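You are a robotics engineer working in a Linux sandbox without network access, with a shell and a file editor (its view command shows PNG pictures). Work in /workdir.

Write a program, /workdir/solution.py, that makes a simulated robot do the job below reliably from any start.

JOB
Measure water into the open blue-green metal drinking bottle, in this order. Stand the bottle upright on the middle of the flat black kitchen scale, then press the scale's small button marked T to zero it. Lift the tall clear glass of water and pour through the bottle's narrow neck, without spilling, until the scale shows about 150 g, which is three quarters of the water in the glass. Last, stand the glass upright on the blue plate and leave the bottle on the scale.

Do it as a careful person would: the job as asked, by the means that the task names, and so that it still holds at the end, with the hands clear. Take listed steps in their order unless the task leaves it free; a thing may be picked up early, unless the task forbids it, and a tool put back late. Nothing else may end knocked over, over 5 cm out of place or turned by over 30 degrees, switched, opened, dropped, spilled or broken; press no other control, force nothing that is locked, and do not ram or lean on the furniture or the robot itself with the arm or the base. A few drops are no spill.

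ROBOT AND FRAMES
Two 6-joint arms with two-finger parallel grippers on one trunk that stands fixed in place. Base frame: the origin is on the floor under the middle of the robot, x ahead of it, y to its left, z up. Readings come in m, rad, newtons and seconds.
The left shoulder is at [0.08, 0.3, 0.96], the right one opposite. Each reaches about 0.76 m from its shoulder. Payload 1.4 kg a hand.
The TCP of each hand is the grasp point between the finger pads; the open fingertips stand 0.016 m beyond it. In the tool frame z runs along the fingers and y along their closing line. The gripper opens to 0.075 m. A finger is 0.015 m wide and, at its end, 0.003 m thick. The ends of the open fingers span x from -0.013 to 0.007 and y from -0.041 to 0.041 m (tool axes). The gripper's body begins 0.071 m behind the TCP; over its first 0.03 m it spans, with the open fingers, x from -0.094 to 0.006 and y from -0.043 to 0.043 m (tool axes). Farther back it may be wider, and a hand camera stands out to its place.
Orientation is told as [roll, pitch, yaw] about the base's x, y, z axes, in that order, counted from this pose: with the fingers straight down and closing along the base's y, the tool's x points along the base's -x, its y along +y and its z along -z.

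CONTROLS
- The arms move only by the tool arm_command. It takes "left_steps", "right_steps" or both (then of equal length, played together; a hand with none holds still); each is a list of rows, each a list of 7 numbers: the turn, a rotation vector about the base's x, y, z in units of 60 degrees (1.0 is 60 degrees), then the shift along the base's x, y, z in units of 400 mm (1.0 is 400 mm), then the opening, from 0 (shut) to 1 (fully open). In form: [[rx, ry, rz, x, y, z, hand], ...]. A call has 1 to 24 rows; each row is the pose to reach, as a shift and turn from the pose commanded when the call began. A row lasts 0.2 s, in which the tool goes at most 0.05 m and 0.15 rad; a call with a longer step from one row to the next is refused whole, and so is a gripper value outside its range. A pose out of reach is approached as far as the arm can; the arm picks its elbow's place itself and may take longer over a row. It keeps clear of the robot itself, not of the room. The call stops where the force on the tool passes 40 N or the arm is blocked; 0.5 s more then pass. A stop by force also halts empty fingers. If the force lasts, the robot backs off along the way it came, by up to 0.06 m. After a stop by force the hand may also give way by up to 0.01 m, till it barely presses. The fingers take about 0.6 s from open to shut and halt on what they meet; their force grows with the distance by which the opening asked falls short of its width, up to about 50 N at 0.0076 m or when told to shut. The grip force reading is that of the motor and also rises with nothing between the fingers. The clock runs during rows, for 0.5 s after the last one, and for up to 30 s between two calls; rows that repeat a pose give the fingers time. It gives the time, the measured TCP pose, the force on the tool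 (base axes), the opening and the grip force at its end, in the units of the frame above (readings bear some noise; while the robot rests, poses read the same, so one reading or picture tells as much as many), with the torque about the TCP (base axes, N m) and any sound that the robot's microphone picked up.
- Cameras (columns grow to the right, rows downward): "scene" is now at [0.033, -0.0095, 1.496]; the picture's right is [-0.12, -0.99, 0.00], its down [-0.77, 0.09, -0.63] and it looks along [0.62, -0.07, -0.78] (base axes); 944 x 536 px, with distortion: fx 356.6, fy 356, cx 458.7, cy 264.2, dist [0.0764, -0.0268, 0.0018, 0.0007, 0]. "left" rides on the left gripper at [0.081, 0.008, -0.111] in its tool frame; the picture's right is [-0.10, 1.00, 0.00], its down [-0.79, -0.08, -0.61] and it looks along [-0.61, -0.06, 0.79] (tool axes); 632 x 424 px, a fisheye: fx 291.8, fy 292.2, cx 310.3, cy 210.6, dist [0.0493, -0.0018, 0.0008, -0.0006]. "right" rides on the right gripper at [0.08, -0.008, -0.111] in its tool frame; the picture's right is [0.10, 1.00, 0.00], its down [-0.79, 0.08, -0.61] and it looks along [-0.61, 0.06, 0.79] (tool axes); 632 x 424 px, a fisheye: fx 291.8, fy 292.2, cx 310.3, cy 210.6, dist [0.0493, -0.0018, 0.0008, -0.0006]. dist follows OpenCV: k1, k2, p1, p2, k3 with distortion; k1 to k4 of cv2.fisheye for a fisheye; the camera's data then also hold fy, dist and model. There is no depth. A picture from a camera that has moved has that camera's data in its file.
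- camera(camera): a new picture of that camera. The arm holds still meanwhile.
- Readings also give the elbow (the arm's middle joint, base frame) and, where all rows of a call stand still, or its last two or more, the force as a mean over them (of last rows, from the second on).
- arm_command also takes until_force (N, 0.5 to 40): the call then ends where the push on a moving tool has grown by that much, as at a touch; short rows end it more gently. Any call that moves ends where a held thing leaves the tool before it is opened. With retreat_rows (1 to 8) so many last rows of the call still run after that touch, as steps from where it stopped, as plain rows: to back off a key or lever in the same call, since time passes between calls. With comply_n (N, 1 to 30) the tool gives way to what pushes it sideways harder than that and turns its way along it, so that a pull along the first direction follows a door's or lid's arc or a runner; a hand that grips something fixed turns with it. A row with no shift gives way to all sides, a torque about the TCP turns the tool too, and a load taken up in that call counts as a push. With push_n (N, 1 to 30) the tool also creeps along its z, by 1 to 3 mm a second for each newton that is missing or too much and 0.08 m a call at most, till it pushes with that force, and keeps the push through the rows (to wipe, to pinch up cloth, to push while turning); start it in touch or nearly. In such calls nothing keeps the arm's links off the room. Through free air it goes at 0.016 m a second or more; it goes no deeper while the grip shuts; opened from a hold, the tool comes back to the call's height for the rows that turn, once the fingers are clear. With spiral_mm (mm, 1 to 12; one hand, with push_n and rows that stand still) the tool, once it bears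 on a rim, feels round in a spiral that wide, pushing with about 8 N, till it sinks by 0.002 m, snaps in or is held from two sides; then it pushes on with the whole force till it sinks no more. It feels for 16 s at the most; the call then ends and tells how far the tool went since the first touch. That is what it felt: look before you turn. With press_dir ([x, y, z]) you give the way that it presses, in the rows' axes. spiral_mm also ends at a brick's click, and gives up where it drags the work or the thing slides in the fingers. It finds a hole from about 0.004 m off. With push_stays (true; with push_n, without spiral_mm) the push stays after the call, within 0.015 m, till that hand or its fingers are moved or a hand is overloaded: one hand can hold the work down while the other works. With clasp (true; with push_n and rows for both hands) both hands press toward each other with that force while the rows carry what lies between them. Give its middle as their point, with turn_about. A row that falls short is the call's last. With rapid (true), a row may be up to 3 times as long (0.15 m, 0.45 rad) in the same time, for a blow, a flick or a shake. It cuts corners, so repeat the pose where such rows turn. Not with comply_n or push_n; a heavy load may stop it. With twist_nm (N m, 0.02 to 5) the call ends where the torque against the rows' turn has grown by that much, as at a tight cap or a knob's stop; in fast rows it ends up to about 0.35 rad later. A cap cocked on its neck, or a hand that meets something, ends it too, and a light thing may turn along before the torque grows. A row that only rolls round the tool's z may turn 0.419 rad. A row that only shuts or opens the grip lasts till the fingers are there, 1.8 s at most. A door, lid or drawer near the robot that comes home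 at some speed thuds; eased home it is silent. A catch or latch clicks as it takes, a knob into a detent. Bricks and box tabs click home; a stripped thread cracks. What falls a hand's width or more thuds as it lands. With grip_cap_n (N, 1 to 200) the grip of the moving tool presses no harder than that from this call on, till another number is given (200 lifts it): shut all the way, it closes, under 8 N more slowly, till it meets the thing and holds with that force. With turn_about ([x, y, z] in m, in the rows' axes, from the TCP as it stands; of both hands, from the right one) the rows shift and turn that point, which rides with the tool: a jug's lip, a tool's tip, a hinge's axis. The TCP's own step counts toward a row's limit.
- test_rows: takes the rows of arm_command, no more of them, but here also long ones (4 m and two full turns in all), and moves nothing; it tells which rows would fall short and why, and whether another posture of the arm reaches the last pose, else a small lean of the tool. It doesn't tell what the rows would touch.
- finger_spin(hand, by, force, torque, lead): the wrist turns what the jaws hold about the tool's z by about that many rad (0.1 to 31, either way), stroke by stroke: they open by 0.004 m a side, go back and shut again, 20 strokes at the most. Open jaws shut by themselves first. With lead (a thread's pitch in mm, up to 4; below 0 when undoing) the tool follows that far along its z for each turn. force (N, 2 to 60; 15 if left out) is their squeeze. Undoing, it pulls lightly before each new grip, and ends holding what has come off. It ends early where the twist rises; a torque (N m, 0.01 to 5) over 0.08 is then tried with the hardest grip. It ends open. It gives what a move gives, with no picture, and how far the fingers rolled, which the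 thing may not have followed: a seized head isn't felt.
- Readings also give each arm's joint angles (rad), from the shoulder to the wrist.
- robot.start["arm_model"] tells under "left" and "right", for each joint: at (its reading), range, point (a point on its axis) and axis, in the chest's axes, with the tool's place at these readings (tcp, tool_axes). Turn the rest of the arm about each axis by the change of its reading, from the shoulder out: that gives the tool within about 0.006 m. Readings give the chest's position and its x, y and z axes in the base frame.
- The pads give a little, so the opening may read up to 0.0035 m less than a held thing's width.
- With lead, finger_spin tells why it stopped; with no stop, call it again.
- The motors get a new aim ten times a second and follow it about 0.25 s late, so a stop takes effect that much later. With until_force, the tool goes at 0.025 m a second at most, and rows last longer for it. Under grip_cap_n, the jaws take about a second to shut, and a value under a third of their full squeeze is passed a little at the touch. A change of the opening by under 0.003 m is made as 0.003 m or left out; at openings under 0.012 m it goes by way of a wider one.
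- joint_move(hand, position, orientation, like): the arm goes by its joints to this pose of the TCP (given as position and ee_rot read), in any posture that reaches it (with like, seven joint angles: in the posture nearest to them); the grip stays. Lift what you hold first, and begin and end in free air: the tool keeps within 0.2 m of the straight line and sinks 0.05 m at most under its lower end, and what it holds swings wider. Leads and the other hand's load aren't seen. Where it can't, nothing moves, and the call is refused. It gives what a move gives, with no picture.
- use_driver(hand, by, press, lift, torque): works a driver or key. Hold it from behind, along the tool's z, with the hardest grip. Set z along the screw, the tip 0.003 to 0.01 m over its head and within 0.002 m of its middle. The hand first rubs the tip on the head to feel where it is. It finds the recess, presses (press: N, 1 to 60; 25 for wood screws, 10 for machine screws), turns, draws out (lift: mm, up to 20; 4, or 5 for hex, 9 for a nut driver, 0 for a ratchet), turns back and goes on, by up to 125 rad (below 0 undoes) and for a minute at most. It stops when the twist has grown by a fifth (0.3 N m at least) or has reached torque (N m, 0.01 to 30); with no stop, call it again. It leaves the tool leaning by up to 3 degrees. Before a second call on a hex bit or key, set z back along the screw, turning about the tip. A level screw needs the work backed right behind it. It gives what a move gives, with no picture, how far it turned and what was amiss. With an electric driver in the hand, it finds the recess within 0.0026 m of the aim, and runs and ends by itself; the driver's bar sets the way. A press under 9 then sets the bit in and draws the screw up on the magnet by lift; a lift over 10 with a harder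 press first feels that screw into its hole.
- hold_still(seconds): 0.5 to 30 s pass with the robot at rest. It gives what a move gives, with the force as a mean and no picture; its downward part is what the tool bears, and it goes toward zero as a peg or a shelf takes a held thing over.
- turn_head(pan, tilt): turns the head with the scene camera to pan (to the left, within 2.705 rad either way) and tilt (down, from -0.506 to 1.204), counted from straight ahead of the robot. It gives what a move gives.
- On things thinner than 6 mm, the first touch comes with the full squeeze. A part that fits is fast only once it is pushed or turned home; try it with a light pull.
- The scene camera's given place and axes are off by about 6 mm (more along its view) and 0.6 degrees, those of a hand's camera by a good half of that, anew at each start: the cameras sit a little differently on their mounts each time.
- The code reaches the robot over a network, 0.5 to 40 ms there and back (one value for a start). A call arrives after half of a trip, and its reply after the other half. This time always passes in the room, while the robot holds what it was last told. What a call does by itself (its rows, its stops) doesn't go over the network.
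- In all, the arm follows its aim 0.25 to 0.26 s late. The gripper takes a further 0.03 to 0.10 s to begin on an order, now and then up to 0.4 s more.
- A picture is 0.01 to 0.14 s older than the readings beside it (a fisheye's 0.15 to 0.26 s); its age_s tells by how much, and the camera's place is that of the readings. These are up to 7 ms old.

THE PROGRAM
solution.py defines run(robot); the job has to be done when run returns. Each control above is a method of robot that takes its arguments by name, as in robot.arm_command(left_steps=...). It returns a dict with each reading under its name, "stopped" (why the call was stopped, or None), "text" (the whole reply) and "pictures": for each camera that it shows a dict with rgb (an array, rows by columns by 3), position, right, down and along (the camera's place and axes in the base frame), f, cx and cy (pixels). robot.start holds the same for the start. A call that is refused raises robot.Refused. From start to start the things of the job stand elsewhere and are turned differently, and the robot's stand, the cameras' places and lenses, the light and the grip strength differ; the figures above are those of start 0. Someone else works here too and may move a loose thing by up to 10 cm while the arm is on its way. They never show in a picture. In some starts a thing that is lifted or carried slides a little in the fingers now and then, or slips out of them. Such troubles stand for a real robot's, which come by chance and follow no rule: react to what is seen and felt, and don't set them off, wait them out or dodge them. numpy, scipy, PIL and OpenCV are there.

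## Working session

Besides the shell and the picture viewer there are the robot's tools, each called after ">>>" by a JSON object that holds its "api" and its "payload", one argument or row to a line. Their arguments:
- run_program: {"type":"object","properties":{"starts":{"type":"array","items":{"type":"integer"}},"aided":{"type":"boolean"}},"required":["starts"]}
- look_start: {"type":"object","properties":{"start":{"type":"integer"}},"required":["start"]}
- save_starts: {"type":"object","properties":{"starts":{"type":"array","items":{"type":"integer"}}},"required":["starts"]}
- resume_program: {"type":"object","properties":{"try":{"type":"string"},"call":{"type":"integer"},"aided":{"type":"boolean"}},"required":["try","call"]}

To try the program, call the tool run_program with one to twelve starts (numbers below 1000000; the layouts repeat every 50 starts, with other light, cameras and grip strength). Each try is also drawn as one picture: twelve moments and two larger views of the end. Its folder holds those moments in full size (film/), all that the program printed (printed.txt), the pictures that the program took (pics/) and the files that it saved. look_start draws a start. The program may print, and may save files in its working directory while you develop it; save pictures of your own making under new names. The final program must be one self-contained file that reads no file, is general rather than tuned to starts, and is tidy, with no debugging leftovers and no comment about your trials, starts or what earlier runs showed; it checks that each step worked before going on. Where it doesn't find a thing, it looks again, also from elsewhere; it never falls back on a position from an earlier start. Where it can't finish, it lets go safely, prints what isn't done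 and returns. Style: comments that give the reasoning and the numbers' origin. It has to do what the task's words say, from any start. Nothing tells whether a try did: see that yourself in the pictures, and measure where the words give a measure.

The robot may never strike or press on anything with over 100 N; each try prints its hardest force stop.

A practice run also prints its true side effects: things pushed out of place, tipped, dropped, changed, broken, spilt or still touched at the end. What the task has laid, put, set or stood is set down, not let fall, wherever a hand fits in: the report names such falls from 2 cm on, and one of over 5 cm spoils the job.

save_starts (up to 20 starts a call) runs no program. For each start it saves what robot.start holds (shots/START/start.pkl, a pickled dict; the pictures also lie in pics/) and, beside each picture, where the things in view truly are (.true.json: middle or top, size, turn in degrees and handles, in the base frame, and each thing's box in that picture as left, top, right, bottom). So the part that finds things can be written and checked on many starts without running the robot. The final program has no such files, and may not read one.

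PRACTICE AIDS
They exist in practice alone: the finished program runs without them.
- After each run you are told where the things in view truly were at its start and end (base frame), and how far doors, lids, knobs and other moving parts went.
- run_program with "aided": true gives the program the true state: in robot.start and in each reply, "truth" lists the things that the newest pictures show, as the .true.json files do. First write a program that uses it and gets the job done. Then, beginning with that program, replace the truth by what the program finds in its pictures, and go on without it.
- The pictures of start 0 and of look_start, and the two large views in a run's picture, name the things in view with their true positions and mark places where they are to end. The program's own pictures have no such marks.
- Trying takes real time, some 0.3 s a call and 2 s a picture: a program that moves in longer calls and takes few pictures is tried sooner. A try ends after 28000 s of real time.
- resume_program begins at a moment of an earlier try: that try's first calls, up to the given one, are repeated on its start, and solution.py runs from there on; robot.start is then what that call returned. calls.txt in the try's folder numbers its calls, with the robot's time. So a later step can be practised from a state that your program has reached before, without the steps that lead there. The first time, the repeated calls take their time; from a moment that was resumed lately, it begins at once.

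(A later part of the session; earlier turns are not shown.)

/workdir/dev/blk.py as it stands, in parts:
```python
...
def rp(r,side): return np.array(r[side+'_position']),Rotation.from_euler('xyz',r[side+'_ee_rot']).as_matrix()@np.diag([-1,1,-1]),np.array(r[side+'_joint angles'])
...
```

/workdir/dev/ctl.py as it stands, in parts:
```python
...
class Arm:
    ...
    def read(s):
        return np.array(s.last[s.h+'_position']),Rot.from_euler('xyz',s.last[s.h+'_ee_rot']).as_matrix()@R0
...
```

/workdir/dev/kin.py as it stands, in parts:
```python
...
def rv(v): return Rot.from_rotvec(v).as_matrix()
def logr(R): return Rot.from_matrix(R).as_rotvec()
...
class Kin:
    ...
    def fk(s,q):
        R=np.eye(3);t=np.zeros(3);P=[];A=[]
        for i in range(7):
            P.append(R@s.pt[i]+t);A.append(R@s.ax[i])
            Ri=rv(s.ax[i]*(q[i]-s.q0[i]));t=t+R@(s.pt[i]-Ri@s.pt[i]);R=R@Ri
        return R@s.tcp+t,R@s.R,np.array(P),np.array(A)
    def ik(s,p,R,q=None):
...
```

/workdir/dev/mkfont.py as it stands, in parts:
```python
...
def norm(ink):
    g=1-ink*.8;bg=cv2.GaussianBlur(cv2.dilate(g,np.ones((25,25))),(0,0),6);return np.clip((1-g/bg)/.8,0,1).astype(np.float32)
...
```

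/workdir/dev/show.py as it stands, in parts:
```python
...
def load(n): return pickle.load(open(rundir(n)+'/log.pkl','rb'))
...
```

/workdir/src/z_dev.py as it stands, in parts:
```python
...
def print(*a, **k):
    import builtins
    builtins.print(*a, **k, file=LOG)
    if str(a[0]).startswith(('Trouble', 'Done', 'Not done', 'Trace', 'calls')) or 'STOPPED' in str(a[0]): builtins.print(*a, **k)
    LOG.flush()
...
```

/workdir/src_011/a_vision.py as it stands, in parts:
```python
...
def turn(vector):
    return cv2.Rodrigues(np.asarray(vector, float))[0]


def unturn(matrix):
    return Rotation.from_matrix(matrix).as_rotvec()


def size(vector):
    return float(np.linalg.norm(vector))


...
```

```bash
cd /workdir && python3 - <<'EOF'
import sys;sys.path.insert(0,'/workdir/dev')
from blk import *
L=load('14s0')
m=L['calls'][0][2]['arm_model']['right']
kin=open('dev/kin.py').read().split("if __name__")[0]
src=kin+f'''
MODEL={ {k:np.array(v).tolist() for k,v in m.items() if k in('at','range','point','axis','tcp','tool_axes')} !r}
'''+'''
np.set_printoptions(precision=1, suppress=True, linewidth=200)
def run(robot):
    K=Kin(MODEL,np.array([0,0,.96]));S={'r':robot.start};out=open('notes.txt','w')
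    def q(): return np.array(S['r']['right_joint angles'])
    S['c']=q();home=q()
    def row(qa,qb):
        pa,Ra,_,_=K.fk(qa);pb,Rb,_,_=K.fk(qb)
        return [*map(float,np.r_[logr(Rb@Ra.T)/(np.pi/3),(pb-pa)/.4]),0.0]
    def call(name,qs,show=True,**kw):
        before=q();F0=S['r']['right_contact_force']
        r=robot.arm_command(right_steps=[row(S['c'],x) for x in qs],**kw)
        S['r']=r;S['c']=qs[-1].copy()
        ref=before if r['stopped'] else q()
        d=row(ref,S['c']);F=np.array(F0 if r['stopped'] else r['right_contact_force'])
        if r['stopped'] or np.linalg.norm(d[:3])*60>7.5: print(name,'dq',np.round((S['c']-ref)[[1,3,4]]*1000),'mv',np.round((q()-before)[[1,3,4]]*1000),round(np.linalg.norm(d[3:6])*400),round(np.linalg.norm(d[:3])*60,1),'F',np.round(F),round(np.linalg.norm(F),1),'BLOCKED' if r['stopped'] else '',file=out)
        if r['stopped']: S['c']=before.copy()
        return bool(r['stopped'])
    def e(*v): 
        x=np.zeros(7);x[[1,3,4]]=v;return x/1000
    for name,bias in [('A',(0,0)),('B',(8,-7)),('C',(-8,7)),('D',(0,0))]:
        t=home+e(18,16,66)+e(*bias,0)
        call(name,[S['c']+(t-S['c'])*s for s in (.2,.4,.6,.8,1,1)])
        for i in range(16):
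            if call(name,[S['c']+e(1.6,1.5,6)]*6): break
    call('end',[S['c']+(home-S['c'])*s for s in (.2,.4,.6,.8,1,1)])
    out.close()
'''
open('solution.py','w').write(src)
EOF
```

```text
(no output)
```

>>> {"api": "resume_program", "payload": {
  "try": "014_start0",
  "call": 90
}}

```text
start 0: the program ran to its end; ended at 239 s after 69 calls; force stops 0; side effects: tall glass is still touched; picture: runs/018_start0/film.png
truly, at the start (base frame, m): drinking bottle middle [0.598, 0.198, 1.007], turned -147.0 degrees; kitchen scale pan top [0.698, 0.05, 0.928], turned -90.0 degrees; kitchen scale tare button middle [0.594, -0.005, 0.929], slid to -0.0 (shut 0.0, open 0.002); tall glass middle [0.583, -0.177, 0.985], turned -112.0 degrees; side plate middle [0.805, -0.14, 0.92], turned -90.0 degrees; dishwasher power button middle [0.477, 0.288, 0.771], slid to -0.0 (shut 0.0, open 0.002); dishwasher program dial middle [0.468, 0.228, 0.777], turned to 0.0 degrees (shut 0.0, open 240.0); steel scourer middle [0.68, -0.3, 0.926]; dishwasher start button middle [0.477, -0.052, 0.771], slid to -0.0 (shut 0.0, open 0.002); mug middle [0.6, -0.618, 0.957], turned -90.0 degrees; top drawer middle [0.686, -0.51, 0.778], slid to 0.0 (shut 0.0, open 0.475); kitchen scale middle [0.68, 0.05, 0.919], turned -90.0 degrees; dish brush middle [0.77, -0.42, 0.93], turned -90.0 degrees; teaspoon middle [0.8, -0.27, 0.917], turned -5.0 degrees; second drawer middle [0.686, -0.51, 0.634], slid to 0.0 (shut 0.0, open 0.475); side plate middle [0.835, 0.31, 0.92], turned -90.0 degrees
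truly, at the end (base frame, m): drinking bottle middle [0.686, 0.046, 1.025], turned -159.0 degrees; kitchen scale pan top [0.698, 0.05, 0.928], turned -90.0 degrees; kitchen scale tare button middle [0.594, -0.005, 0.929], slid to -0.0 (shut 0.0, open 0.002); tall glass middle [0.583, -0.177, 0.985], turned -112.0 degrees; side plate middle [0.805, -0.14, 0.92], turned -90.0 degrees; steel scourer middle [0.68, -0.3, 0.926]; kitchen scale middle [0.68, 0.05, 0.919], turned -90.0 degrees; teaspoon middle [0.8, -0.27, 0.917], turned -5.0 degrees; dishwasher start button middle [0.477, -0.052, 0.771], slid to -0.0 (shut 0.0, open 0.002); dish brush middle [0.77, -0.42, 0.93], turned -90.0 degrees; dishwasher program dial middle [0.468, 0.228, 0.777], turned to 0.0 degrees (shut 0.0, open 240.0); dishwasher power button middle [0.477, 0.288, 0.771], slid to -0.0 (shut 0.0, open 0.002); side plate middle [0.835, 0.31, 0.92], turned -90.0 degrees; measuring jug middle [0.975, -0.21, 0.982], turned -90.0 degrees; tongs middle [0.905, -0.415, 0.925], turned -87.0 degrees; top drawer middle [0.686, -0.51, 0.778], slid to 0.0 (shut 0.0, open 0.475)
truly, parts that move: kitchen scale tare button slides from 0 (shut) to 2 (open) mm: -0 at the start, -0 to -0 on the way, -0 at the end; dishwasher power button slides from 0 (shut) to 2 (open) mm: -0 at the start, -0 to -0 on the way, -0 at the end; dishwasher program dial turns from 0 (shut) to 240 (open) degrees: 0 at the start, 0 to 0 on the way, 0 at the end; dishwasher start button slides from 0 (shut) to 2 (open) mm: -0 at the start, -0 to -0 on the way, -0 at the end; top drawer slides from 0 (shut) to 475 (open) mm: 0 at the start, 0 to 0 on the way, 0 at the end; second drawer slides from 0 (shut) to 475 (open) mm: 0 at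 the start, 0 to 0 on the way, 0 at the end
```

```bash
cd /workdir && cat runs/018_start0/notes.txt
```

```text
A dq [24. 22. 88.] mv [0. 0. 0.] 44 7.7 F [-0. -0.  2.] 1.7 
A dq [24. 24. 94.] mv [2. 0. 0.] 46 8.1 F [-0. -0.  3.] 2.9 
A dq [26. 25. 98.] mv [0. 0. 2.] 48 8.5 F [-0. -0.  3.] 3.1 
A dq [ 27.  27. 104.] mv [0. 0. 0.] 51 9.0 F [0. 0. 3.] 2.7 
A dq [ 29.  28. 110.] mv [0. 0. 0.] 54 9.6 F [-1. -1.  2.] 2.5 
A dq [ 30.  30. 115.] mv [0. 0. 1.] 57 10.0 F [-0. -1.  3.] 3.3 
A dq [ 32.  31. 122.] mv [ 0.  0. -1.] 60 10.6 F [-1. -0.  2.] 2.6 
A dq [ 34.  33. 128.] mv [0. 0. 0.] 63 11.1 F [-1. -1.  5.] 5.7 
A dq [ 35.  34. 133.] mv [0. 0. 1.] 65 11.6 F [-0. -1.  3.] 3.4 
A dq [ 37.  36. 139.] mv [0. 0. 0.] 68 12.1 F [-0. -0.  4.] 4.1 
A dq [ 38.  35. 146.] mv [ 0.  2. -1.] 70 12.6 F [1. 0. 6.] 6.0 
A dq [ 40.  37. 152.] mv [0. 0. 0.] 73 13.1 F [ 2. -0.  5.] 5.7 
A dq [ 42.  38. 158.] mv [0. 0. 0.] 76 13.6 F [1. 0. 6.] 6.5 
B dq [32. 22. 84.] mv [0. 0. 0.] 46 7.9 F [-2.  0.  4.] 4.4 
B dq [34. 23. 90.] mv [0. 0. 0.] 49 8.4 F [-0. -0.  4.] 3.9 
B dq [35. 25. 96.] mv [0. 0. 0.] 52 8.9 F [-0. -0.  5.] 5.0 
B dq [ 37.  26. 103.] mv [ 0.  0. -1.] 55 9.5 F [ 0. -1.  5.] 5.5 
B dq [ 36.  28. 109.] mv [2. 0. 0.] 57 9.9 F [-1.  0.  6.] 5.6 
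B dq [ 38.  29. 114.] mv [0. 0. 1.] 60 10.4 F [-1. -0.  6.] 5.9 
B dq [ 40.  31. 120.] mv [0. 0. 0.] 63 10.9 F [-2.  0.  5.] 5.6 
B dq [ 41.  32. 127.] mv [ 0.  0. -1.] 66 11.5 F [-1. -0.  4.] 4.3 
B dq [ 43.  34. 132.] mv [0. 0. 1.] 69 11.9 F [-2. -1.  5.] 5.6 
B dq [ 44.  35. 138.] mv [0. 0. 0.] 71 12.5 F [-1. -0.  6.] 5.8 
B dq [ 46.  37. 144.] mv [0. 0. 0.] 74 13.0 F [-1. -1.  6.] 6.1 
B dq [ 48.  38. 150.] mv [0. 0. 0.] 77 13.5 F [-0. -0.  6.] 5.9 
C dq [16. 29. 86.] mv [0. 0. 0.] 43 7.5 F [3. 1. 3.] 4.0 
C dq [18. 31. 92.] mv [0. 0. 0.] 46 8.1 F [3. 0. 3.] 4.2 
C dq [20. 32. 98.] mv [0. 0. 0.] 49 8.6 F [0. 0. 3.] 3.1 
C dq [ 21.  34. 103.] mv [0. 0. 1.] 51 9.0 F [2. 0. 3.] 3.5 
C dq [ 23.  35. 109.] mv [0. 0. 0.] 54 9.6 F [ 3. -0.  3.] 4.3 
C dq [ 24.  37. 115.] mv [0. 0. 0.] 57 10.1 F [2. 0. 3.] 3.6 
C dq [ 26.  38. 121.] mv [0. 0. 0.] 60 10.6 F [2. 0. 4.] 4.3 
C dq [ 28.  40. 127.] mv [0. 0. 0.] 63 11.1 F [2. 0. 4.] 3.9 
C dq [ 29.  39. 133.] mv [0. 2. 0.] 65 11.5 F [3. 0. 3.] 3.8 
C dq [ 31.  43. 137.] mv [ 0. -2.  2.] 68 12.1 F [1. 0. 4.] 4.4 
C dq [ 32.  42. 145.] mv [ 0.  2. -2.] 71 12.6 F [ 3. -0.  5.] 5.8 
C dq [ 34.  44. 149.] mv [0. 0. 2.] 73 13.0 F [3. 0. 3.] 4.2 
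C dq [ 36.  43. 158.] mv [ 0.  2. -3.] 76 13.6 F [4. 1. 6.] 7.4 
D dq [26. 25. 85.] mv [0. 0. 2.] 45 7.8 F [-1. -0.  2.] 2.3 
D dq [28. 26. 91.] mv [0. 0. 0.] 48 8.3 F [-0.  0.  2.] 2.5 
D dq [29. 28. 96.] mv [0. 0. 1.] 51 8.8 F [-2. -1.  3.] 3.4 
D dq [ 31.  29. 103.] mv [ 0.  0. -1.] 54 9.3 F [ 0. -1.  4.] 4.4 
D dq [ 32.  31. 108.] mv [0. 0. 1.] 56 9.8 F [ 0. -1.  5.] 5.4 
D dq [ 34.  32. 114.] mv [0. 0. 0.] 59 10.3 F [-0. -1.  4.] 4.5 
D dq [ 36.  34. 120.] mv [0. 0. 0.] 62 10.8 F [0. 0. 5.] 5.0 
D dq [ 37.  35. 126.] mv [0. 0. 0.] 65 11.4 F [ 1. -0.  5.] 4.8 
D dq [ 39.  37. 132.] mv [0. 0. 0.] 68 11.9 F [-0. -1.  6.] 5.7 
D dq [ 40.  38. 136.] mv [0. 0. 2.] 70 12.3 F [0. 0. 5.] 5.2 
D dq [ 42.  40. 142.] mv [0. 0. 0.] 73 12.8 F [0. 0. 5.] 4.9 
D dq [ 44.  41. 148.] mv [0. 0. 0.] 76 13.3 F [ 1. -0.  6.] 6.3 
```

```bash
cd /workdir && cat > dev/blk5.py <<'EOF'
import sys;sys.path.insert(0,'/workdir/dev')
from blk import *
side='right'
def segments(L):
    """between stops: cumulative command relative to the segment start; offset from unloaded, free calls"""
    C=L['calls'];W={s[0]:s[2] for s in L.get('steps',[])};segs=[[]];sp=np.zeros(3);sR=np.eye(3)
    for k,(n,kw,r) in enumerate(C):
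        if side+'_steps' not in kw: continue
        row=np.array(kw[side+'_steps'][-1]);sp=sp+row[3:6]*.4;sR=turn(row[:3]*60*DEG)@sR
        p,R,q=rp(r,side);segs[-1].append(dict(k=k,sp=sp,sR=sR,p=p,R=R,q=q,free=r[side+'_opening']>.07 and not r['stopped'],stop=r['stopped'],F=r[side+'_contact_force']))
        if r['stopped']: segs.append([]);sp=np.zeros(3);sR=np.eye(3)
    return segs
def offset(S):
    if not S: return None
    return np.mean([s['p']-s['sp'] for s in S],0),Rotation.from_matrix([s['sR'].T@s['R'] for s in S]).mean().as_matrix()
ok=[]
for run in sys.argv[1:]:
    L=load(run);st=L['calls'][0][2];K=Kin(st['arm_model'][side],np.array(st['chest position']));G=segments(L)
    def lag(cp,cR,p,R,q):
        fp,fR,_,_=K.fk(q);qc,_,_=K.ik(cp+fp-p,cR@R.T@fR,q);return size(cp-p)*1000,size(unturn(cR@R.T))/DEG,np.round((qc-q)[[1,3,4,5,6]]*1000)
    for i,S in enumerate(G):
        fr=[s for s in S if s['free']]
        if not S: continue
        # last free calls before the last grasp
        j=max([n for n,s in enumerate(S) if s['free']],default=-1)
        off=offset([s for s in S[max(0,j-7):j+1] if s['free']]) if j>=0 else None
        if off is None: continue
        for s in S[j+1:]:
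            if not s['stop']: ok.append((*lag(off[0]+s['sp'],s['sR']@off[1],s['p'],s['R'],s['q']),run,s['k'],s['F']))
        s=S[-1]
        if s['stop'] and i+1<len(G):
            o2=offset([x for x in G[i+1] if x['free']][1:3])
            if o2: print(run,s['k'],'BLOCK',lag(off[0]+s['sp'],s['sR']@off[1],o2[0],o2[1],s['q']))
for o in sorted(ok,key=lambda o:-o[1]):
    if size(o[5])<6 and o[1]>9.3: print(round(o[0]),round(o[1],1),*o[2:])
EOF
python3 dev/blk5.py 14s0 14s4 11s0
```

```text
14s0 158 BLOCK (14.175154526485153, 1.9683194894017828, array([-11., -11., -12.,  -1.,   0.]))
14s0 199 BLOCK (61.294006758357476, 9.769579390313744, array([ -73.,   29., -126.,   -1.,    5.]))
14s4 130 BLOCK (50.83798614580684, 9.285051517871876, array([-50.,  -4., -96.,  19., -39.]))
11s0 383 BLOCK (79.94186534110715, 12.617400366000028, array([ -83.,   -5., -132.,   -7.,    4.]))
11s0 487 BLOCK (78.21483842748208, 12.32881662268321, array([ -79.,   -8., -128.,   -2.,    4.]))
60 10.0 [ -40.  -29. -106.    5.    5.] 14s0 192 [1.8, 1.2, -4.0]
50 9.9 [-38. -26. -93.  -5. -25.] 14s4 120 [0.2, 0.6, -5.6]
58 9.8 [ -42.  -25. -103.   -3.    0.] 14s0 94 [1.5, 0.6, -5.4]
52 9.7 [-37. -34. -86.  -9. -19.] 14s4 116 [0.3, 0.1, -4.2]
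57 9.7 [ -37.  -26. -107.   -2.    1.] 14s0 252 [3.7, 1.5, -3.8]
54 9.7 [-34. -27. -97.   5. -28.] 14s4 225 [-1.7, 1.0, -5.1]
50 9.6 [ -30.  -17. -108.    5.  -31.] 14s4 125 [-0.9, -1.2, -5.6]
56 9.6 [ -33.  -27. -108.    2.    2.] 14s0 190 [-2.9, -0.9, -3.6]
57 9.6 [ -42.  -22. -103.   -0.    1.] 14s0 254 [-0.3, 0.7, -5.6]
61 9.6 [ -38.  -24. -106.    4.    3.] 14s0 261 [-0.8, -1.0, -5.2]
55 9.6 [ -36.  -24. -107.   -5.    3.] 14s0 92 [4.0, 1.2, -4.2]
49 9.5 [ -30.  -15. -109.   10.  -28.] 14s4 303 [0.8, -0.1, -2.0]
57 9.4 [ -33.  -20. -111.    3.    4.] 14s0 99 [0.3, 0.7, -3.7]
58 9.4 [ -31.  -25. -107.   -2.    2.] 14s0 197 [-3.3, -0.8, -4.9]
55 9.4 [ -28.  -25. -111.    3.    9.] 14s0 195 [-2.0, 0.6, -4.1]
48 9.4 [-27. -25. -96.  -0. -28.] 14s4 392 [1.9, -0.5, -3.4]
47 9.3 [-26. -24. -97.  -3. -29.] 14s4 123 [-0.4, -0.7, -3.4]
53 9.3 [ -33.  -23. -106.   -3.    3.] 14s0 154 [3.0, 0.5, -3.1]
56 9.3 [ -31.  -27. -105.    0.    6.] 14s0 257 [-0.5, 0.4, -3.9]
47 9.3 [-23. -27. -96.   0. -30.] 14s4 221 [-1.9, -0.2, -4.9]
```

```bash
cd /workdir && python3 - <<'EOF'
import sys;sys.path.insert(0,'/workdir/dev')
from blk import *
L=load('14s0')
m=L['calls'][0][2]['arm_model']['right']
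kin=open('dev/kin.py').read().split("if __name__")[0]
src=kin+f'''
MODEL={ {k:np.array(v).tolist() for k,v in m.items() if k in('at','range','point','axis','tcp','tool_axes')} !r}
'''+'''
np.set_printoptions(precision=1, suppress=True, linewidth=200)
def run(robot):
    K=Kin(MODEL,np.array([0,0,.96]));S={'r':robot.start};out=open('notes.txt','w')
    def q(): return np.array(S['r']['right_joint angles'])
    S['c']=q();home=q()
    def row(qa,qb):
        pa,Ra,_,_=K.fk(qa);pb,Rb,_,_=K.fk(qb)
        return [*map(float,np.r_[logr(Rb@Ra.T)/(np.pi/3),(pb-pa)/.4]),0.0]
    def call(name,qs,show=True,**kw):
        before=q();F0=S['r']['right_contact_force']
        r=robot.arm_command(right_steps=[row(S['c'],x) for x in qs],**kw)
        S['r']=r;S['c']=qs[-1].copy()
        ref=before if r['stopped'] else q()
        d=row(ref,S['c']);F=np.array(F0 if r['stopped'] else r['right_contact_force'])
        if r['stopped'] or np.linalg.norm(d[:3])*60>8.3 or name=='go': print(name,'dq',np.round((S['c']-ref)[[1,3,4,5,6]]*1000),'mv',np.round((q()-before)[[1,3,4]]*1000),round(np.linalg.norm(d[3:6])*400),round(np.linalg.norm(d[:3])*60,1),'F',np.round(F),round(np.linalg.norm(F),1),'BLOCKED' if r['stopped'] else '',file=out)
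        if r['stopped']: S['c']=before.copy()
        return bool(r['stopped'])
    def e(*v): 
        x=np.zeros(7);x[[1,3,4]]=v;return x/1000
    p0,R0,_,_=K.fk(home);yaw=np.arctan2(R0[1,2],R0[0,2]);ahead=np.array([np.cos(yaw),np.sin(yaw),0])
    for name,dp,roll in [('near',[0,0,.1],0),('far',[.1,0,.12],0),('tilt',[0,0,.12],.75)]:
        goal=K.ik(p0+dp,rv(-roll*ahead)@R0,q())[0]
        for _ in range(2):
            t=goal+e(-42,-35,-115);c=S['c'].copy()
            call('go',[c+(t-c)*s for s in np.linspace(.1,1,10)]+[t,t,goal+e(-24,-22,-85)])
        for i in range(22):
            if call(name,[S['c']+e(-1.6,-1.5,-3)]*7): break
    out.close()
'''
open('solution.py','w').write(src)
EOF
```

```text
(no output)
```

>>> {"api": "resume_program", "payload": {
  "try": "014_start0",
  "call": 90
}}

```text
start 0: the program ran to its end; ended at 206 s after 40 calls; force stops 0; side effects: tall glass tipped; tall glass is still touched; picture: runs/019_start0/film.png
truly, at the start (base frame, m): drinking bottle middle [0.598, 0.198, 1.007], turned -147.0 degrees; kitchen scale pan top [0.698, 0.05, 0.928], turned -90.0 degrees; kitchen scale tare button middle [0.594, -0.005, 0.929], slid to -0.0 (shut 0.0, open 0.002); tall glass middle [0.583, -0.177, 0.985], turned -112.0 degrees; side plate middle [0.805, -0.14, 0.92], turned -90.0 degrees; dishwasher power button middle [0.477, 0.288, 0.771], slid to -0.0 (shut 0.0, open 0.002); dishwasher program dial middle [0.468, 0.228, 0.777], turned to 0.0 degrees (shut 0.0, open 240.0); steel scourer middle [0.68, -0.3, 0.926]; dishwasher start button middle [0.477, -0.052, 0.771], slid to -0.0 (shut 0.0, open 0.002); mug middle [0.6, -0.618, 0.957], turned -90.0 degrees; top drawer middle [0.686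, -0.51, 0.778], slid to 0.0 (shut 0.0, open 0.475); kitchen scale middle [0.68, 0.05, 0.919], turned -90.0 degrees; dish brush middle [0.77, -0.42, 0.93], turned -90.0 degrees; teaspoon middle [0.8, -0.27, 0.917], turned -5.0 degrees; second drawer middle [0.686, -0.51, 0.634], slid to 0.0 (shut 0.0, open 0.475); side plate middle [0.835, 0.31, 0.92], turned -90.0 degrees
truly, at the end (base frame, m): drinking bottle middle [0.686, 0.046, 1.025], turned -159.0 degrees; kitchen scale pan top [0.698, 0.05, 0.928], turned -90.0 degrees; kitchen scale tare button middle [0.594, -0.005, 0.929], slid to -0.0 (shut 0.0, open 0.002); tall glass middle [0.58, -0.194, 1.071], turned -114.0 degrees; side plate middle [0.805, -0.14, 0.92], turned -90.0 degrees; kitchen scale middle [0.68, 0.05, 0.919], turned -90.0 degrees; steel scourer middle [0.68, -0.3, 0.926]; teaspoon middle [0.8, -0.27, 0.917], turned -5.0 degrees; dishwasher start button middle [0.477, -0.052, 0.771], slid to -0.0 (shut 0.0, open 0.002); dishwasher program dial middle [0.468, 0.228, 0.777], turned to 0.0 degrees (shut 0.0, open 240.0); dish brush middle [0.77, -0.42, 0.93], turned -90.0 degrees; dishwasher power button middle [0.477, 0.288, 0.771], slid to -0.0 (shut 0.0, open 0.002); side plate middle [0.835, 0.31, 0.92], turned -90.0 degrees; measuring jug middle [0.975, -0.21, 0.982], turned -90.0 degrees; radish top middle [0.963, 0.151, 0.923], turned -119.0 degrees; tongs middle [0.905, -0.415, 0.925], turned -87.0 degrees
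truly, parts that move: kitchen scale tare button slides from 0 (shut) to 2 (open) mm: -0 at the start, -0 to -0 on the way, -0 at the end; dishwasher power button slides from 0 (shut) to 2 (open) mm: -0 at the start, -0 to -0 on the way, -0 at the end; dishwasher program dial turns from 0 (shut) to 240 (open) degrees: 0 at the start, 0 to 0 on the way, 0 at the end; dishwasher start button slides from 0 (shut) to 2 (open) mm: -0 at the start, -0 to -0 on the way, -0 at the end; top drawer slides from 0 (shut) to 475 (open) mm: 0 at the start, 0 to 0 on the way, 0 at the end; second drawer slides from 0 (shut) to 475 (open) mm: 0 at the start, 0 to 0 on the way, 0 at the end
```

```bash
cd /workdir && cat runs/019_start0/notes.txt
```

```text
go dq [-29. -19. -95.   3.  -2.] mv [-113. -284.  409.] 47 8.2 F [ 1.  1. -3.] 3.6 
go dq [ -29.  -19. -103.    3.   -2.] mv [0. 0. 8.] 49 8.7 F [-1.  0. -2.] 2.5 
near dq [ -31.  -18. -108.    3.   -2.] mv [ 0. -2.  2.] 50 9.0 F [-3. -1. -6.] 6.7 
near dq [ -33.  -20. -113.    3.   -0.] mv [0. 0. 2.] 53 9.5 F [-2. -0. -6.] 6.1 
near dq [ -34.  -21. -112.    3.   -0.] mv [ 0.  0. -4.] 55 9.6 F [ 1.  0. -5.] 4.8 
near dq [ -36.  -23. -115.    3.   -0.] mv [0. 0. 0.] 57 9.9 F [-0.  0. -6.] 5.5 
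near dq [ -35.  -24. -115.    3.   -0.] mv [-2.  0. -3.] 57 10.0 F [-0.  0. -5.] 5.4 
near dq [ -37.  -26. -118.    3.   -0.] mv [0. 0. 0.] 60 10.3 F [ 0. -0. -5.] 5.1 
near dq [ -39.  -27. -117.    3.   -0.] mv [ 0.  0. -4.] 61 10.5 F [ 1. -0. -5.] 5.5 
near dq [ -40.  -27. -120.    3.   -0.] mv [ 0. -2.  0.] 62 10.7 F [-1.  1. -6.] 6.5 
near dq [ -42.  -28. -123.    3.   -0.] mv [0. 0. 0.] 65 11.1 F [-1. -0. -7.] 7.3 
near dq [ -43.  -29. -116.    3.   -2.] mv [  0.  -1. -10.] 64 10.8 F [-1. -1. -5.] 5.3 
near dq [ -45.  -28. -119.    2.   -0.] mv [ 0. -2.  0.] 65 11.0 F [ 1.  0. -6.] 6.6 
near dq [ -47.  -28. -118.    2.    1.] mv [ 0. -2. -4.] 66 11.0 F [ 1. -1. -5.] 5.6 
near dq [ -48.  -29. -121.    2.    1.] mv [ 18.  19. 107.] 68 11.4 F [ 1. -1. -5.] 5.6 BLOCKED
go dq [-24. -31. -93.  -2.  -4.] mv [ 364. -577.   98.] 52 8.5 F [-6.  0. -6.] 8.6 
go dq [ -23.  -27. -101.   -2.   -4.] mv [-1. -4.  8.] 51 8.7 F [ 7.  1. -0.] 7.3 
far dq [ -26.  -29. -106.   -2.   -4.] mv [1. 0. 2.] 55 9.2 F [-2.  0. -5.] 4.9 
far dq [ -27.  -30. -107.   -2.   -4.] mv [ 0.  0. -2.] 57 9.4 F [-0.  1. -4.] 3.9 
far dq [ -29.  -32. -110.   -2.   -4.] mv [0. 0. 0.] 59 9.8 F [-3.  0. -6.] 6.8 
far dq [ -31.  -31. -112.   -2.   -4.] mv [ 0. -2. -1.] 60 9.9 F [-1. -1. -5.] 4.9 
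far dq [ -32.  -33. -115.   -2.   -4.] mv [0. 0. 0.] 63 10.3 F [-4. -1. -6.] 7.7 
far dq [ -34.  -34. -114.   -2.   -4.] mv [ 0.  0. -4.] 64 10.4 F [-0. -0. -5.] 5.4 
far dq [ -35.  -36. -117.   -2.   -4.] mv [0. 0. 0.] 67 10.8 F [-2. -1. -7.] 7.5 
far dq [ -37.  -37. -120.   -2.   -4.] mv [ 21.  16. 100.] 69 11.1 F [-2. -1. -7.] 7.5 BLOCKED
go dq [-30. -18. -98.  16. -27.] mv [-392.  543. -313.] 48 8.3 F [ 3.  1. -1.] 3.6 
go dq [-28. -20. -98.  14. -29.] mv [-2.  2.  0.] 47 8.2 F [ 3.  1. -3.] 4.0 
tilt dq [ -30.  -21. -103.   14.  -29.] mv [0. 0. 2.] 50 8.7 F [ 2.  1. -4.] 4.1 
tilt dq [ -32.  -23. -106.   12.  -29.] mv [0. 0. 0.] 52 9.0 F [-0.  0. -5.] 4.9 
tilt dq [ -33.  -24. -107.   10.  -29.] mv [ 0.  0. -2.] 54 9.3 F [ 2. -0. -4.] 4.2 
tilt dq [ -35.  -26. -112.   10.  -29.] mv [0. 0. 2.] 57 9.7 F [-1. -2. -6.] 5.8 
tilt dq [ -36.  -27. -111.   16.  -29.] mv [ 0.  0. -4.] 58 9.9 F [ 1.  1. -4.] 4.1 
tilt dq [ -38.  -27. -114.   12.  -29.] mv [ 0. -2.  0.] 60 10.1 F [ 2. -1. -6.] 6.2 
tilt dq [ -40.  -28. -114.    9.  -29.] mv [ 0.  0. -3.] 61 10.2 F [ 1. -0. -5.] 5.3 
tilt dq [ -39.  -30. -117.   12.  -29.] mv [-2.  0.  0.] 62 10.5 F [ 1.  1. -5.] 5.4 
tilt dq [ -41.  -31. -113.    9.  -27.] mv [ 0.  0. -7.] 63 10.4 F [ 2. -0. -4.] 4.8 
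tilt dq [ -42.  -33. -116.    9.  -27.] mv [0. 0. 0.] 65 10.8 F [ 1.  0. -6.] 6.2 
tilt dq [ -44.  -34. -115.   10.  -27.] mv [ 0.  0. -4.] 67 10.9 F [ 2.  0. -6.] 6.0 
tilt dq [ -46.  -34. -118.   10.  -27.] mv [ 0. -2.  0.] 68 11.1 F [ 0.  0. -7.] 7.1 
tilt dq [ -47.  -35. -121.   10.  -27.] mv [18. 18. 96.] 70 11.5 F [ 0.  0. -7.] 7.1 BLOCKED
```

```bash
cd /workdir && ls && wc -l src/*.py && cat src/d_arm.py
```

```text
build.py
dev
pics
runs
shots
solution.py
src
src_011
start0
tab.py
tab2.py
  256 src/a_vision.py
  210 src/b_things.py
   50 src/c_display.py
  216 src/d_arm.py
  384 src/f_job.py
   69 src/z_dev.py
 1185 total
# ---------------------------------------------------------------- the arms

# Balls (x, y, z, radius in the tool frame) round the camera, its bracket, the gripper and the wrist.
HAND = np.array([(0.088, 0, -0.117, 0.024), (0.04, 0, -0.12, 0.025), (-0.044, 0, -0.115, 0.045),
                 (-0.044, 0, -0.18, 0.04), (-0.08, 0.03, -0.085, 0.018), (-0.08, -0.03, -0.085, 0.018),
                 (-0.01, 0.035, -0.08, 0.018), (-0.01, -0.035, -0.08, 0.018)])
FREE, CAREFUL = 0.2, 0.08  # top speeds in m/s; turns go at three times as many rad/s
# Measured for each joint, the third being a dummy: N m for each rad that it gives, and rad that it trails.
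STIFFNESS = np.array([80, 80, 80, 80, 10, 10, 10])
FRICTION = np.array([0.004, 0.007, 0, 0.007, 0.006, 0.005, 0.005])


def crowding(tool, things):
    """A cost that rises as the hand comes within 2 cm of the worktop or of the things."""
    balls = tool.point(HAND[:, :3])
    gaps = [balls[:, 2] - COUNTER]
    for thing in things:
        offset = balls - thing.p
        gaps.append(np.hypot(np.maximum(np.hypot(*offset[:, :2].T) - thing.radius, 0),
                             np.maximum(offset[:, 2] - thing.height, 0)))
    return float((np.maximum(1 - (np.array(gaps) - HAND[:, 3]).min(1) / 0.02, 0) ** 2).sum())


class Arm:
    """One arm, its camera, and what it holds."""

    def __init__(self, robot, side):
        self.robot, self.side, self.sign = robot, side, 1 if side == 'left' else -1
        self.readings = robot.start
        self.shoulder = np.array([0.06, 0.3 * self.sign, 0.96])  # where the first joint's axis is level with the second
        self.jaws = 1.0
        self.parked = False
        self.error = np.zeros(6)  # true less read pose, as shift and turn in the arm's upright plane
        self.mount = None  # the camera's pose in the tool frame
        self.load, self.hold, self.width = None, None, 0  # the held thing, its pose in the tool frame, the opening
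        self.borne = 0  # the weight that the commanded pose allows for

    def reading(self, name):
        return np.array(self.readings[f'{self.side}_{name}'])

    def read_pose(self):
        return Pose(self.reading('position'),
                    Rotation.from_euler('xyz', self.reading('ee_rot')).as_matrix() @ np.diag([-1, 1, -1]))

    def plane(self):
        return turn(self.reading('joint angles')[0] * UP)

    def pose(self):
        pose = self.read_pose()
        pose.nudge(np.r_[self.plane() @ self.error[:3], self.plane() @ self.error[3:], []])
        return pose

    def learn(self, true):
        read, back = self.read_pose(), self.plane().T
        self.error = np.r_[back @ (true.p - read.p), back @ unturn(true.R @ read.R.T)]

    def toward(self, point):
        return bearing(point - self.shoulder)

    def strain(self, tool):
        """A cost that rises as the arm nears its limits and soars where a pose is out of reach.

        Lengths and limits are those of the arm model: shoulder, elbow and first wrist joint bend in
        one upright plane, and that plane holds the wrist's centre.
        """
        upper, fore, link = 0.264, 0.252, 0.074
        plane = turn(self.toward(tool.p) * UP)
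        tool = Pose(tool.p - plane @ self.error[:3], turn(-plane @ self.error[3:]) @ tool.R)  # as the motors see it
        wrist = tool.point([-0.044, 0, -0.167]) - self.shoulder
        ahead = heading(bearing(wrist))
        slope = np.arctan2(tool.R[2, 2], tool.R[:, 2] @ ahead)
        x, z = wrist @ ahead - 0.02 - link * np.cos(slope), wrist[2] - link * np.sin(slope)
        span = np.hypot(x, z)
        elbow = np.arccos(np.clip((span ** 2 + fore ** 2 - upper ** 2) / (2 * span * fore), -1, 1))
        bend = (np.arctan2(z, x) - elbow - slope) / DEG
        nearness = [(span - 0.49) / 0.02, (0.13 - span) / 0.04, (0.11 - wrist @ ahead) / 0.05,
                    (bend - 85) / 17, (-57 - bend) / 17]  # each is 1 at a limit
        return float((np.maximum(nearness, 0) ** 2).sum())

    def jacobian(self, angles):
        """The tool's shift and turn for each rad of each joint."""
        model = self.robot.start['arm_model'][self.side]
        link, joints = Pose(), []
        for point, axis, angle in zip(np.array(model['point']), np.array(model['axis']), angles - model['at']):
            joints.append((link.point(point), link.R @ axis))
            link = link * Pose(point - turn(angle * axis) @ point, turn(angle * axis))
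        return np.array([np.r_[np.cross(axis, link.point(model['tcp']) - point), axis] for point, axis in joints]).T

    def allowances(self, move, weight):
        """What the command needs beyond a move: for good against the load's sag, and meanwhile against friction.

        A full glass pulls the stretched arm some 6 cm under its command. Friction grows with the load;
        counting that share all on the way up keeps the lag at rest low, so the arm is not taken for blocked.
        """
        now = self.reading('joint angles')
        then = now + np.clip(np.linalg.pinv(self.jacobian(now), 0.003) @ move, -0.5, 0.5)
        way = np.tanh(np.linalg.pinv(self.jacobian(then), 0.003) @ move / 0.004)
        old, new = (0.88 * force * self.jacobian(q)[2] / STIFFNESS for q, force in ((now, self.borne), (then, weight)))
        sag = self.jacobian(then + new / 2) @ new - self.jacobian(now + old / 2) @ old
        return sag, self.jacobian(then + new) @ (way * FRICTION + 0.28 * new * np.maximum(way * np.sign(new), 0))

    def step(self, shift=np.zeros(3), spin=np.zeros(3), speed=CAREFUL, rest=1):
        """Move the tool by this much, easing in and out, and see that the load is still there."""
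        move, weight = np.r_[shift, spin], self.load.weight if self.load else 0
        sag, drag = self.allowances(move, weight)
        move = move + sag
        seconds = np.pi / 2 * max(size(move[:3]), size(move[3:]) / 3) / speed
        count = int(np.clip(np.ceil(seconds / 0.2), 1, 23 - rest))
        shares = list((1 - np.cos(np.pi * np.arange(1, count + 1) / count)) / 2) + [1] * rest
        rows = [[*map(float, np.r_[row[3:] / (60 * DEG), row[:3] / 0.4]), self.jaws]
                for row in [share * move + drag for share in shares] + [move]]
        before = self.read_pose()  #DBG
        self.readings = self.robot.arm_command(**{self.side + '_steps': rows})
        STEPS.append((len(CALLS) - 1, self.side, weight, np.r_[shift, spin], np.r_[self.read_pose().p - before.p, unturn(self.read_pose().R @ before.R.T)]))  #DBG
        self.parked, self.borne = False, weight
        if self.load and self.reading('opening') < self.width - 0.004:
            name, self.load, self.borne = self.load.name, None, 0
            raise Trouble(f'the {name} slipped out of the fingers')
        if self.load:
            self.load.become(self.pose() * self.hold)
        if self.readings['stopped']:
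            raise Trouble(self.readings['stopped'])

    def check_grip(self):
        """Follow the load where it has slid in the fingers."""
        view = self.look()
        self.hold = self.hold * Pose(self.load.slide(view) * UP)
        self.load.become(self.pose() * self.hold)
        note('grip', view, [self.load], [], self, True)  #DBG

    def miss(self, target):
        """The shift and turn that bring the load to the target, or the tool if there is no load."""
        pose, target = self.pose(), target * self.hold.inverse() if self.load else target
        return target.p - pose.p, unturn(target.R @ pose.R.T)

    def go(self, target, within=0.01, speed=CAREFUL, stride=0.08):
        """Go to the target in strides, asking again for what is still missing. Tells whether that got there."""
        tries = 0
        while tries < 6:
            shift, spin = self.miss(target)
            if size(shift) < within and size(spin) < max(5 * within, 0.8 * DEG):
                return True
            share = min(1, stride / max(size(shift), size(spin) / 3))
            tries += 1 if share == 1 else 0.3
            self.step(share * shift, share * spin, speed)
            if self.load:
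                self.check_grip()
        print(' short', self.miss(target)[0] * 1000, self.miss(target)[1] / DEG)  #DBG
        return False

    def travel(self, target, within=0.015):
        return self.go(target, within, FREE, 0.3)

    def sink(self, target, patience):
        """Go down over the target till something clicks or bears the hand.

        The force reading is mostly friction, so touch is told by the tool no longer following. Friction
        can also hold it for a step or two, so a halt well above the target has to last twice as long.
        """
        pace, halted = 0.004, 0
        self.dbg = []  #DBG
        for _ in range(30):
            (shift, spin), before = self.miss(target), self.pose().p[2]
            steer = not halted and shift[2] < -pace  # what may be in touch is not to be dragged
            self.step(steer * shift * [1, 1, 0] - pace * UP, steer * spin)
            halted = halted + 1 if before - self.pose().p[2] < pace / 3 else 0
            gap = -self.miss(target)[0][2]
            self.dbg.append(round(gap * 1000))  #DBG
            if self.readings.get('heard') == 'click' or halted >= patience * (1 if gap < 2 * pace else 2):
                print(' sank', self.dbg, self.readings.get('heard', ''))  #DBG
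                return
        raise Trouble('the hand met nothing on its way down')

    def grip(self, jaws):
        self.jaws = jaws
        self.step(rest=3)

    def park(self):
        """Beside the shoulder, short of the worktop and out of the head camera's view."""
        self.travel(Pose(self.shoulder * [1, 1, 0] + [0.19, 0.1 * self.sign, COUNTER + 0.17],
                         attitude(0.45 * self.sign, 25 * DEG)), 0.03)
        self.parked = True

    def back_off(self):
        """Draw the fingers straight back, clear of what stands between them, as far as the arm allows."""
        pose = self.pose()
        ways = [pose.shifted(back * (0.2 * UP - heading(bearing(pose.R[:, 2])))) for back in (0.12, 0.09, 0.06)]
        self.go(next((way for way in ways if self.strain(way) < 1), ways[-1]), 0.012, stride=0.06)

    def calibrate(self):
        """The camera sits a few millimetres off its stated place; the fingers in its picture tell how."""
        picture = self.robot.camera(camera=self.side)['pictures'][self.side]
        stated = self.read_pose().inverse() * camera_pose(picture)
        fingers, trials = Fingers(self.reading('opening')), []
        for offset in grid(0.003, 0.003, 0.003):
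            for depth in (-0.005, 0, 0.005):
                view = View(picture, Pose(offset + depth * UP), stated) if not trials else copy.copy(trials[0][1])
                view.become(Pose(offset + depth * UP))
                trials.append((fit([(view, fingers)], {view: [0.004] * 3 + [0.005] * 3}, (6, 4, 3, 2))[0], view))
        share, view = max(trials, key=lambda trial: trial[0])
        self.mount = view.lens if share > 0.6 else stated
        print(self.side, 'mount', round(share, 2), view.p * 1000, unturn(view.R) / DEG)  #DBG
        return share > 0.6

    def look(self):
        """A picture from the hand at rest, with the gripper and its load masked out."""
        time.sleep(0.25)  # a picture is up to that much older than the readings
        view = View(self.robot.camera(camera=self.side)['pictures'][self.side], self.pose(), self.mount)
        for finger in Fingers(self.reading('opening')).hulls():
            view.hide(view.point(finger))
        view.hide(view.point([(x, y, z) for x, z in ((0.008, -0.045), (-0.03, -0.1)) for y in (-0.06, 0, 0.06)]))
        if self.load:
            view.hide(self.load.point(np.concatenate([circle(self.load.radius + 0.002, share * self.load.height, 16)[0]
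                                                      for share in (0.1, 0.4, 0.7, 1)])))
        return view
```

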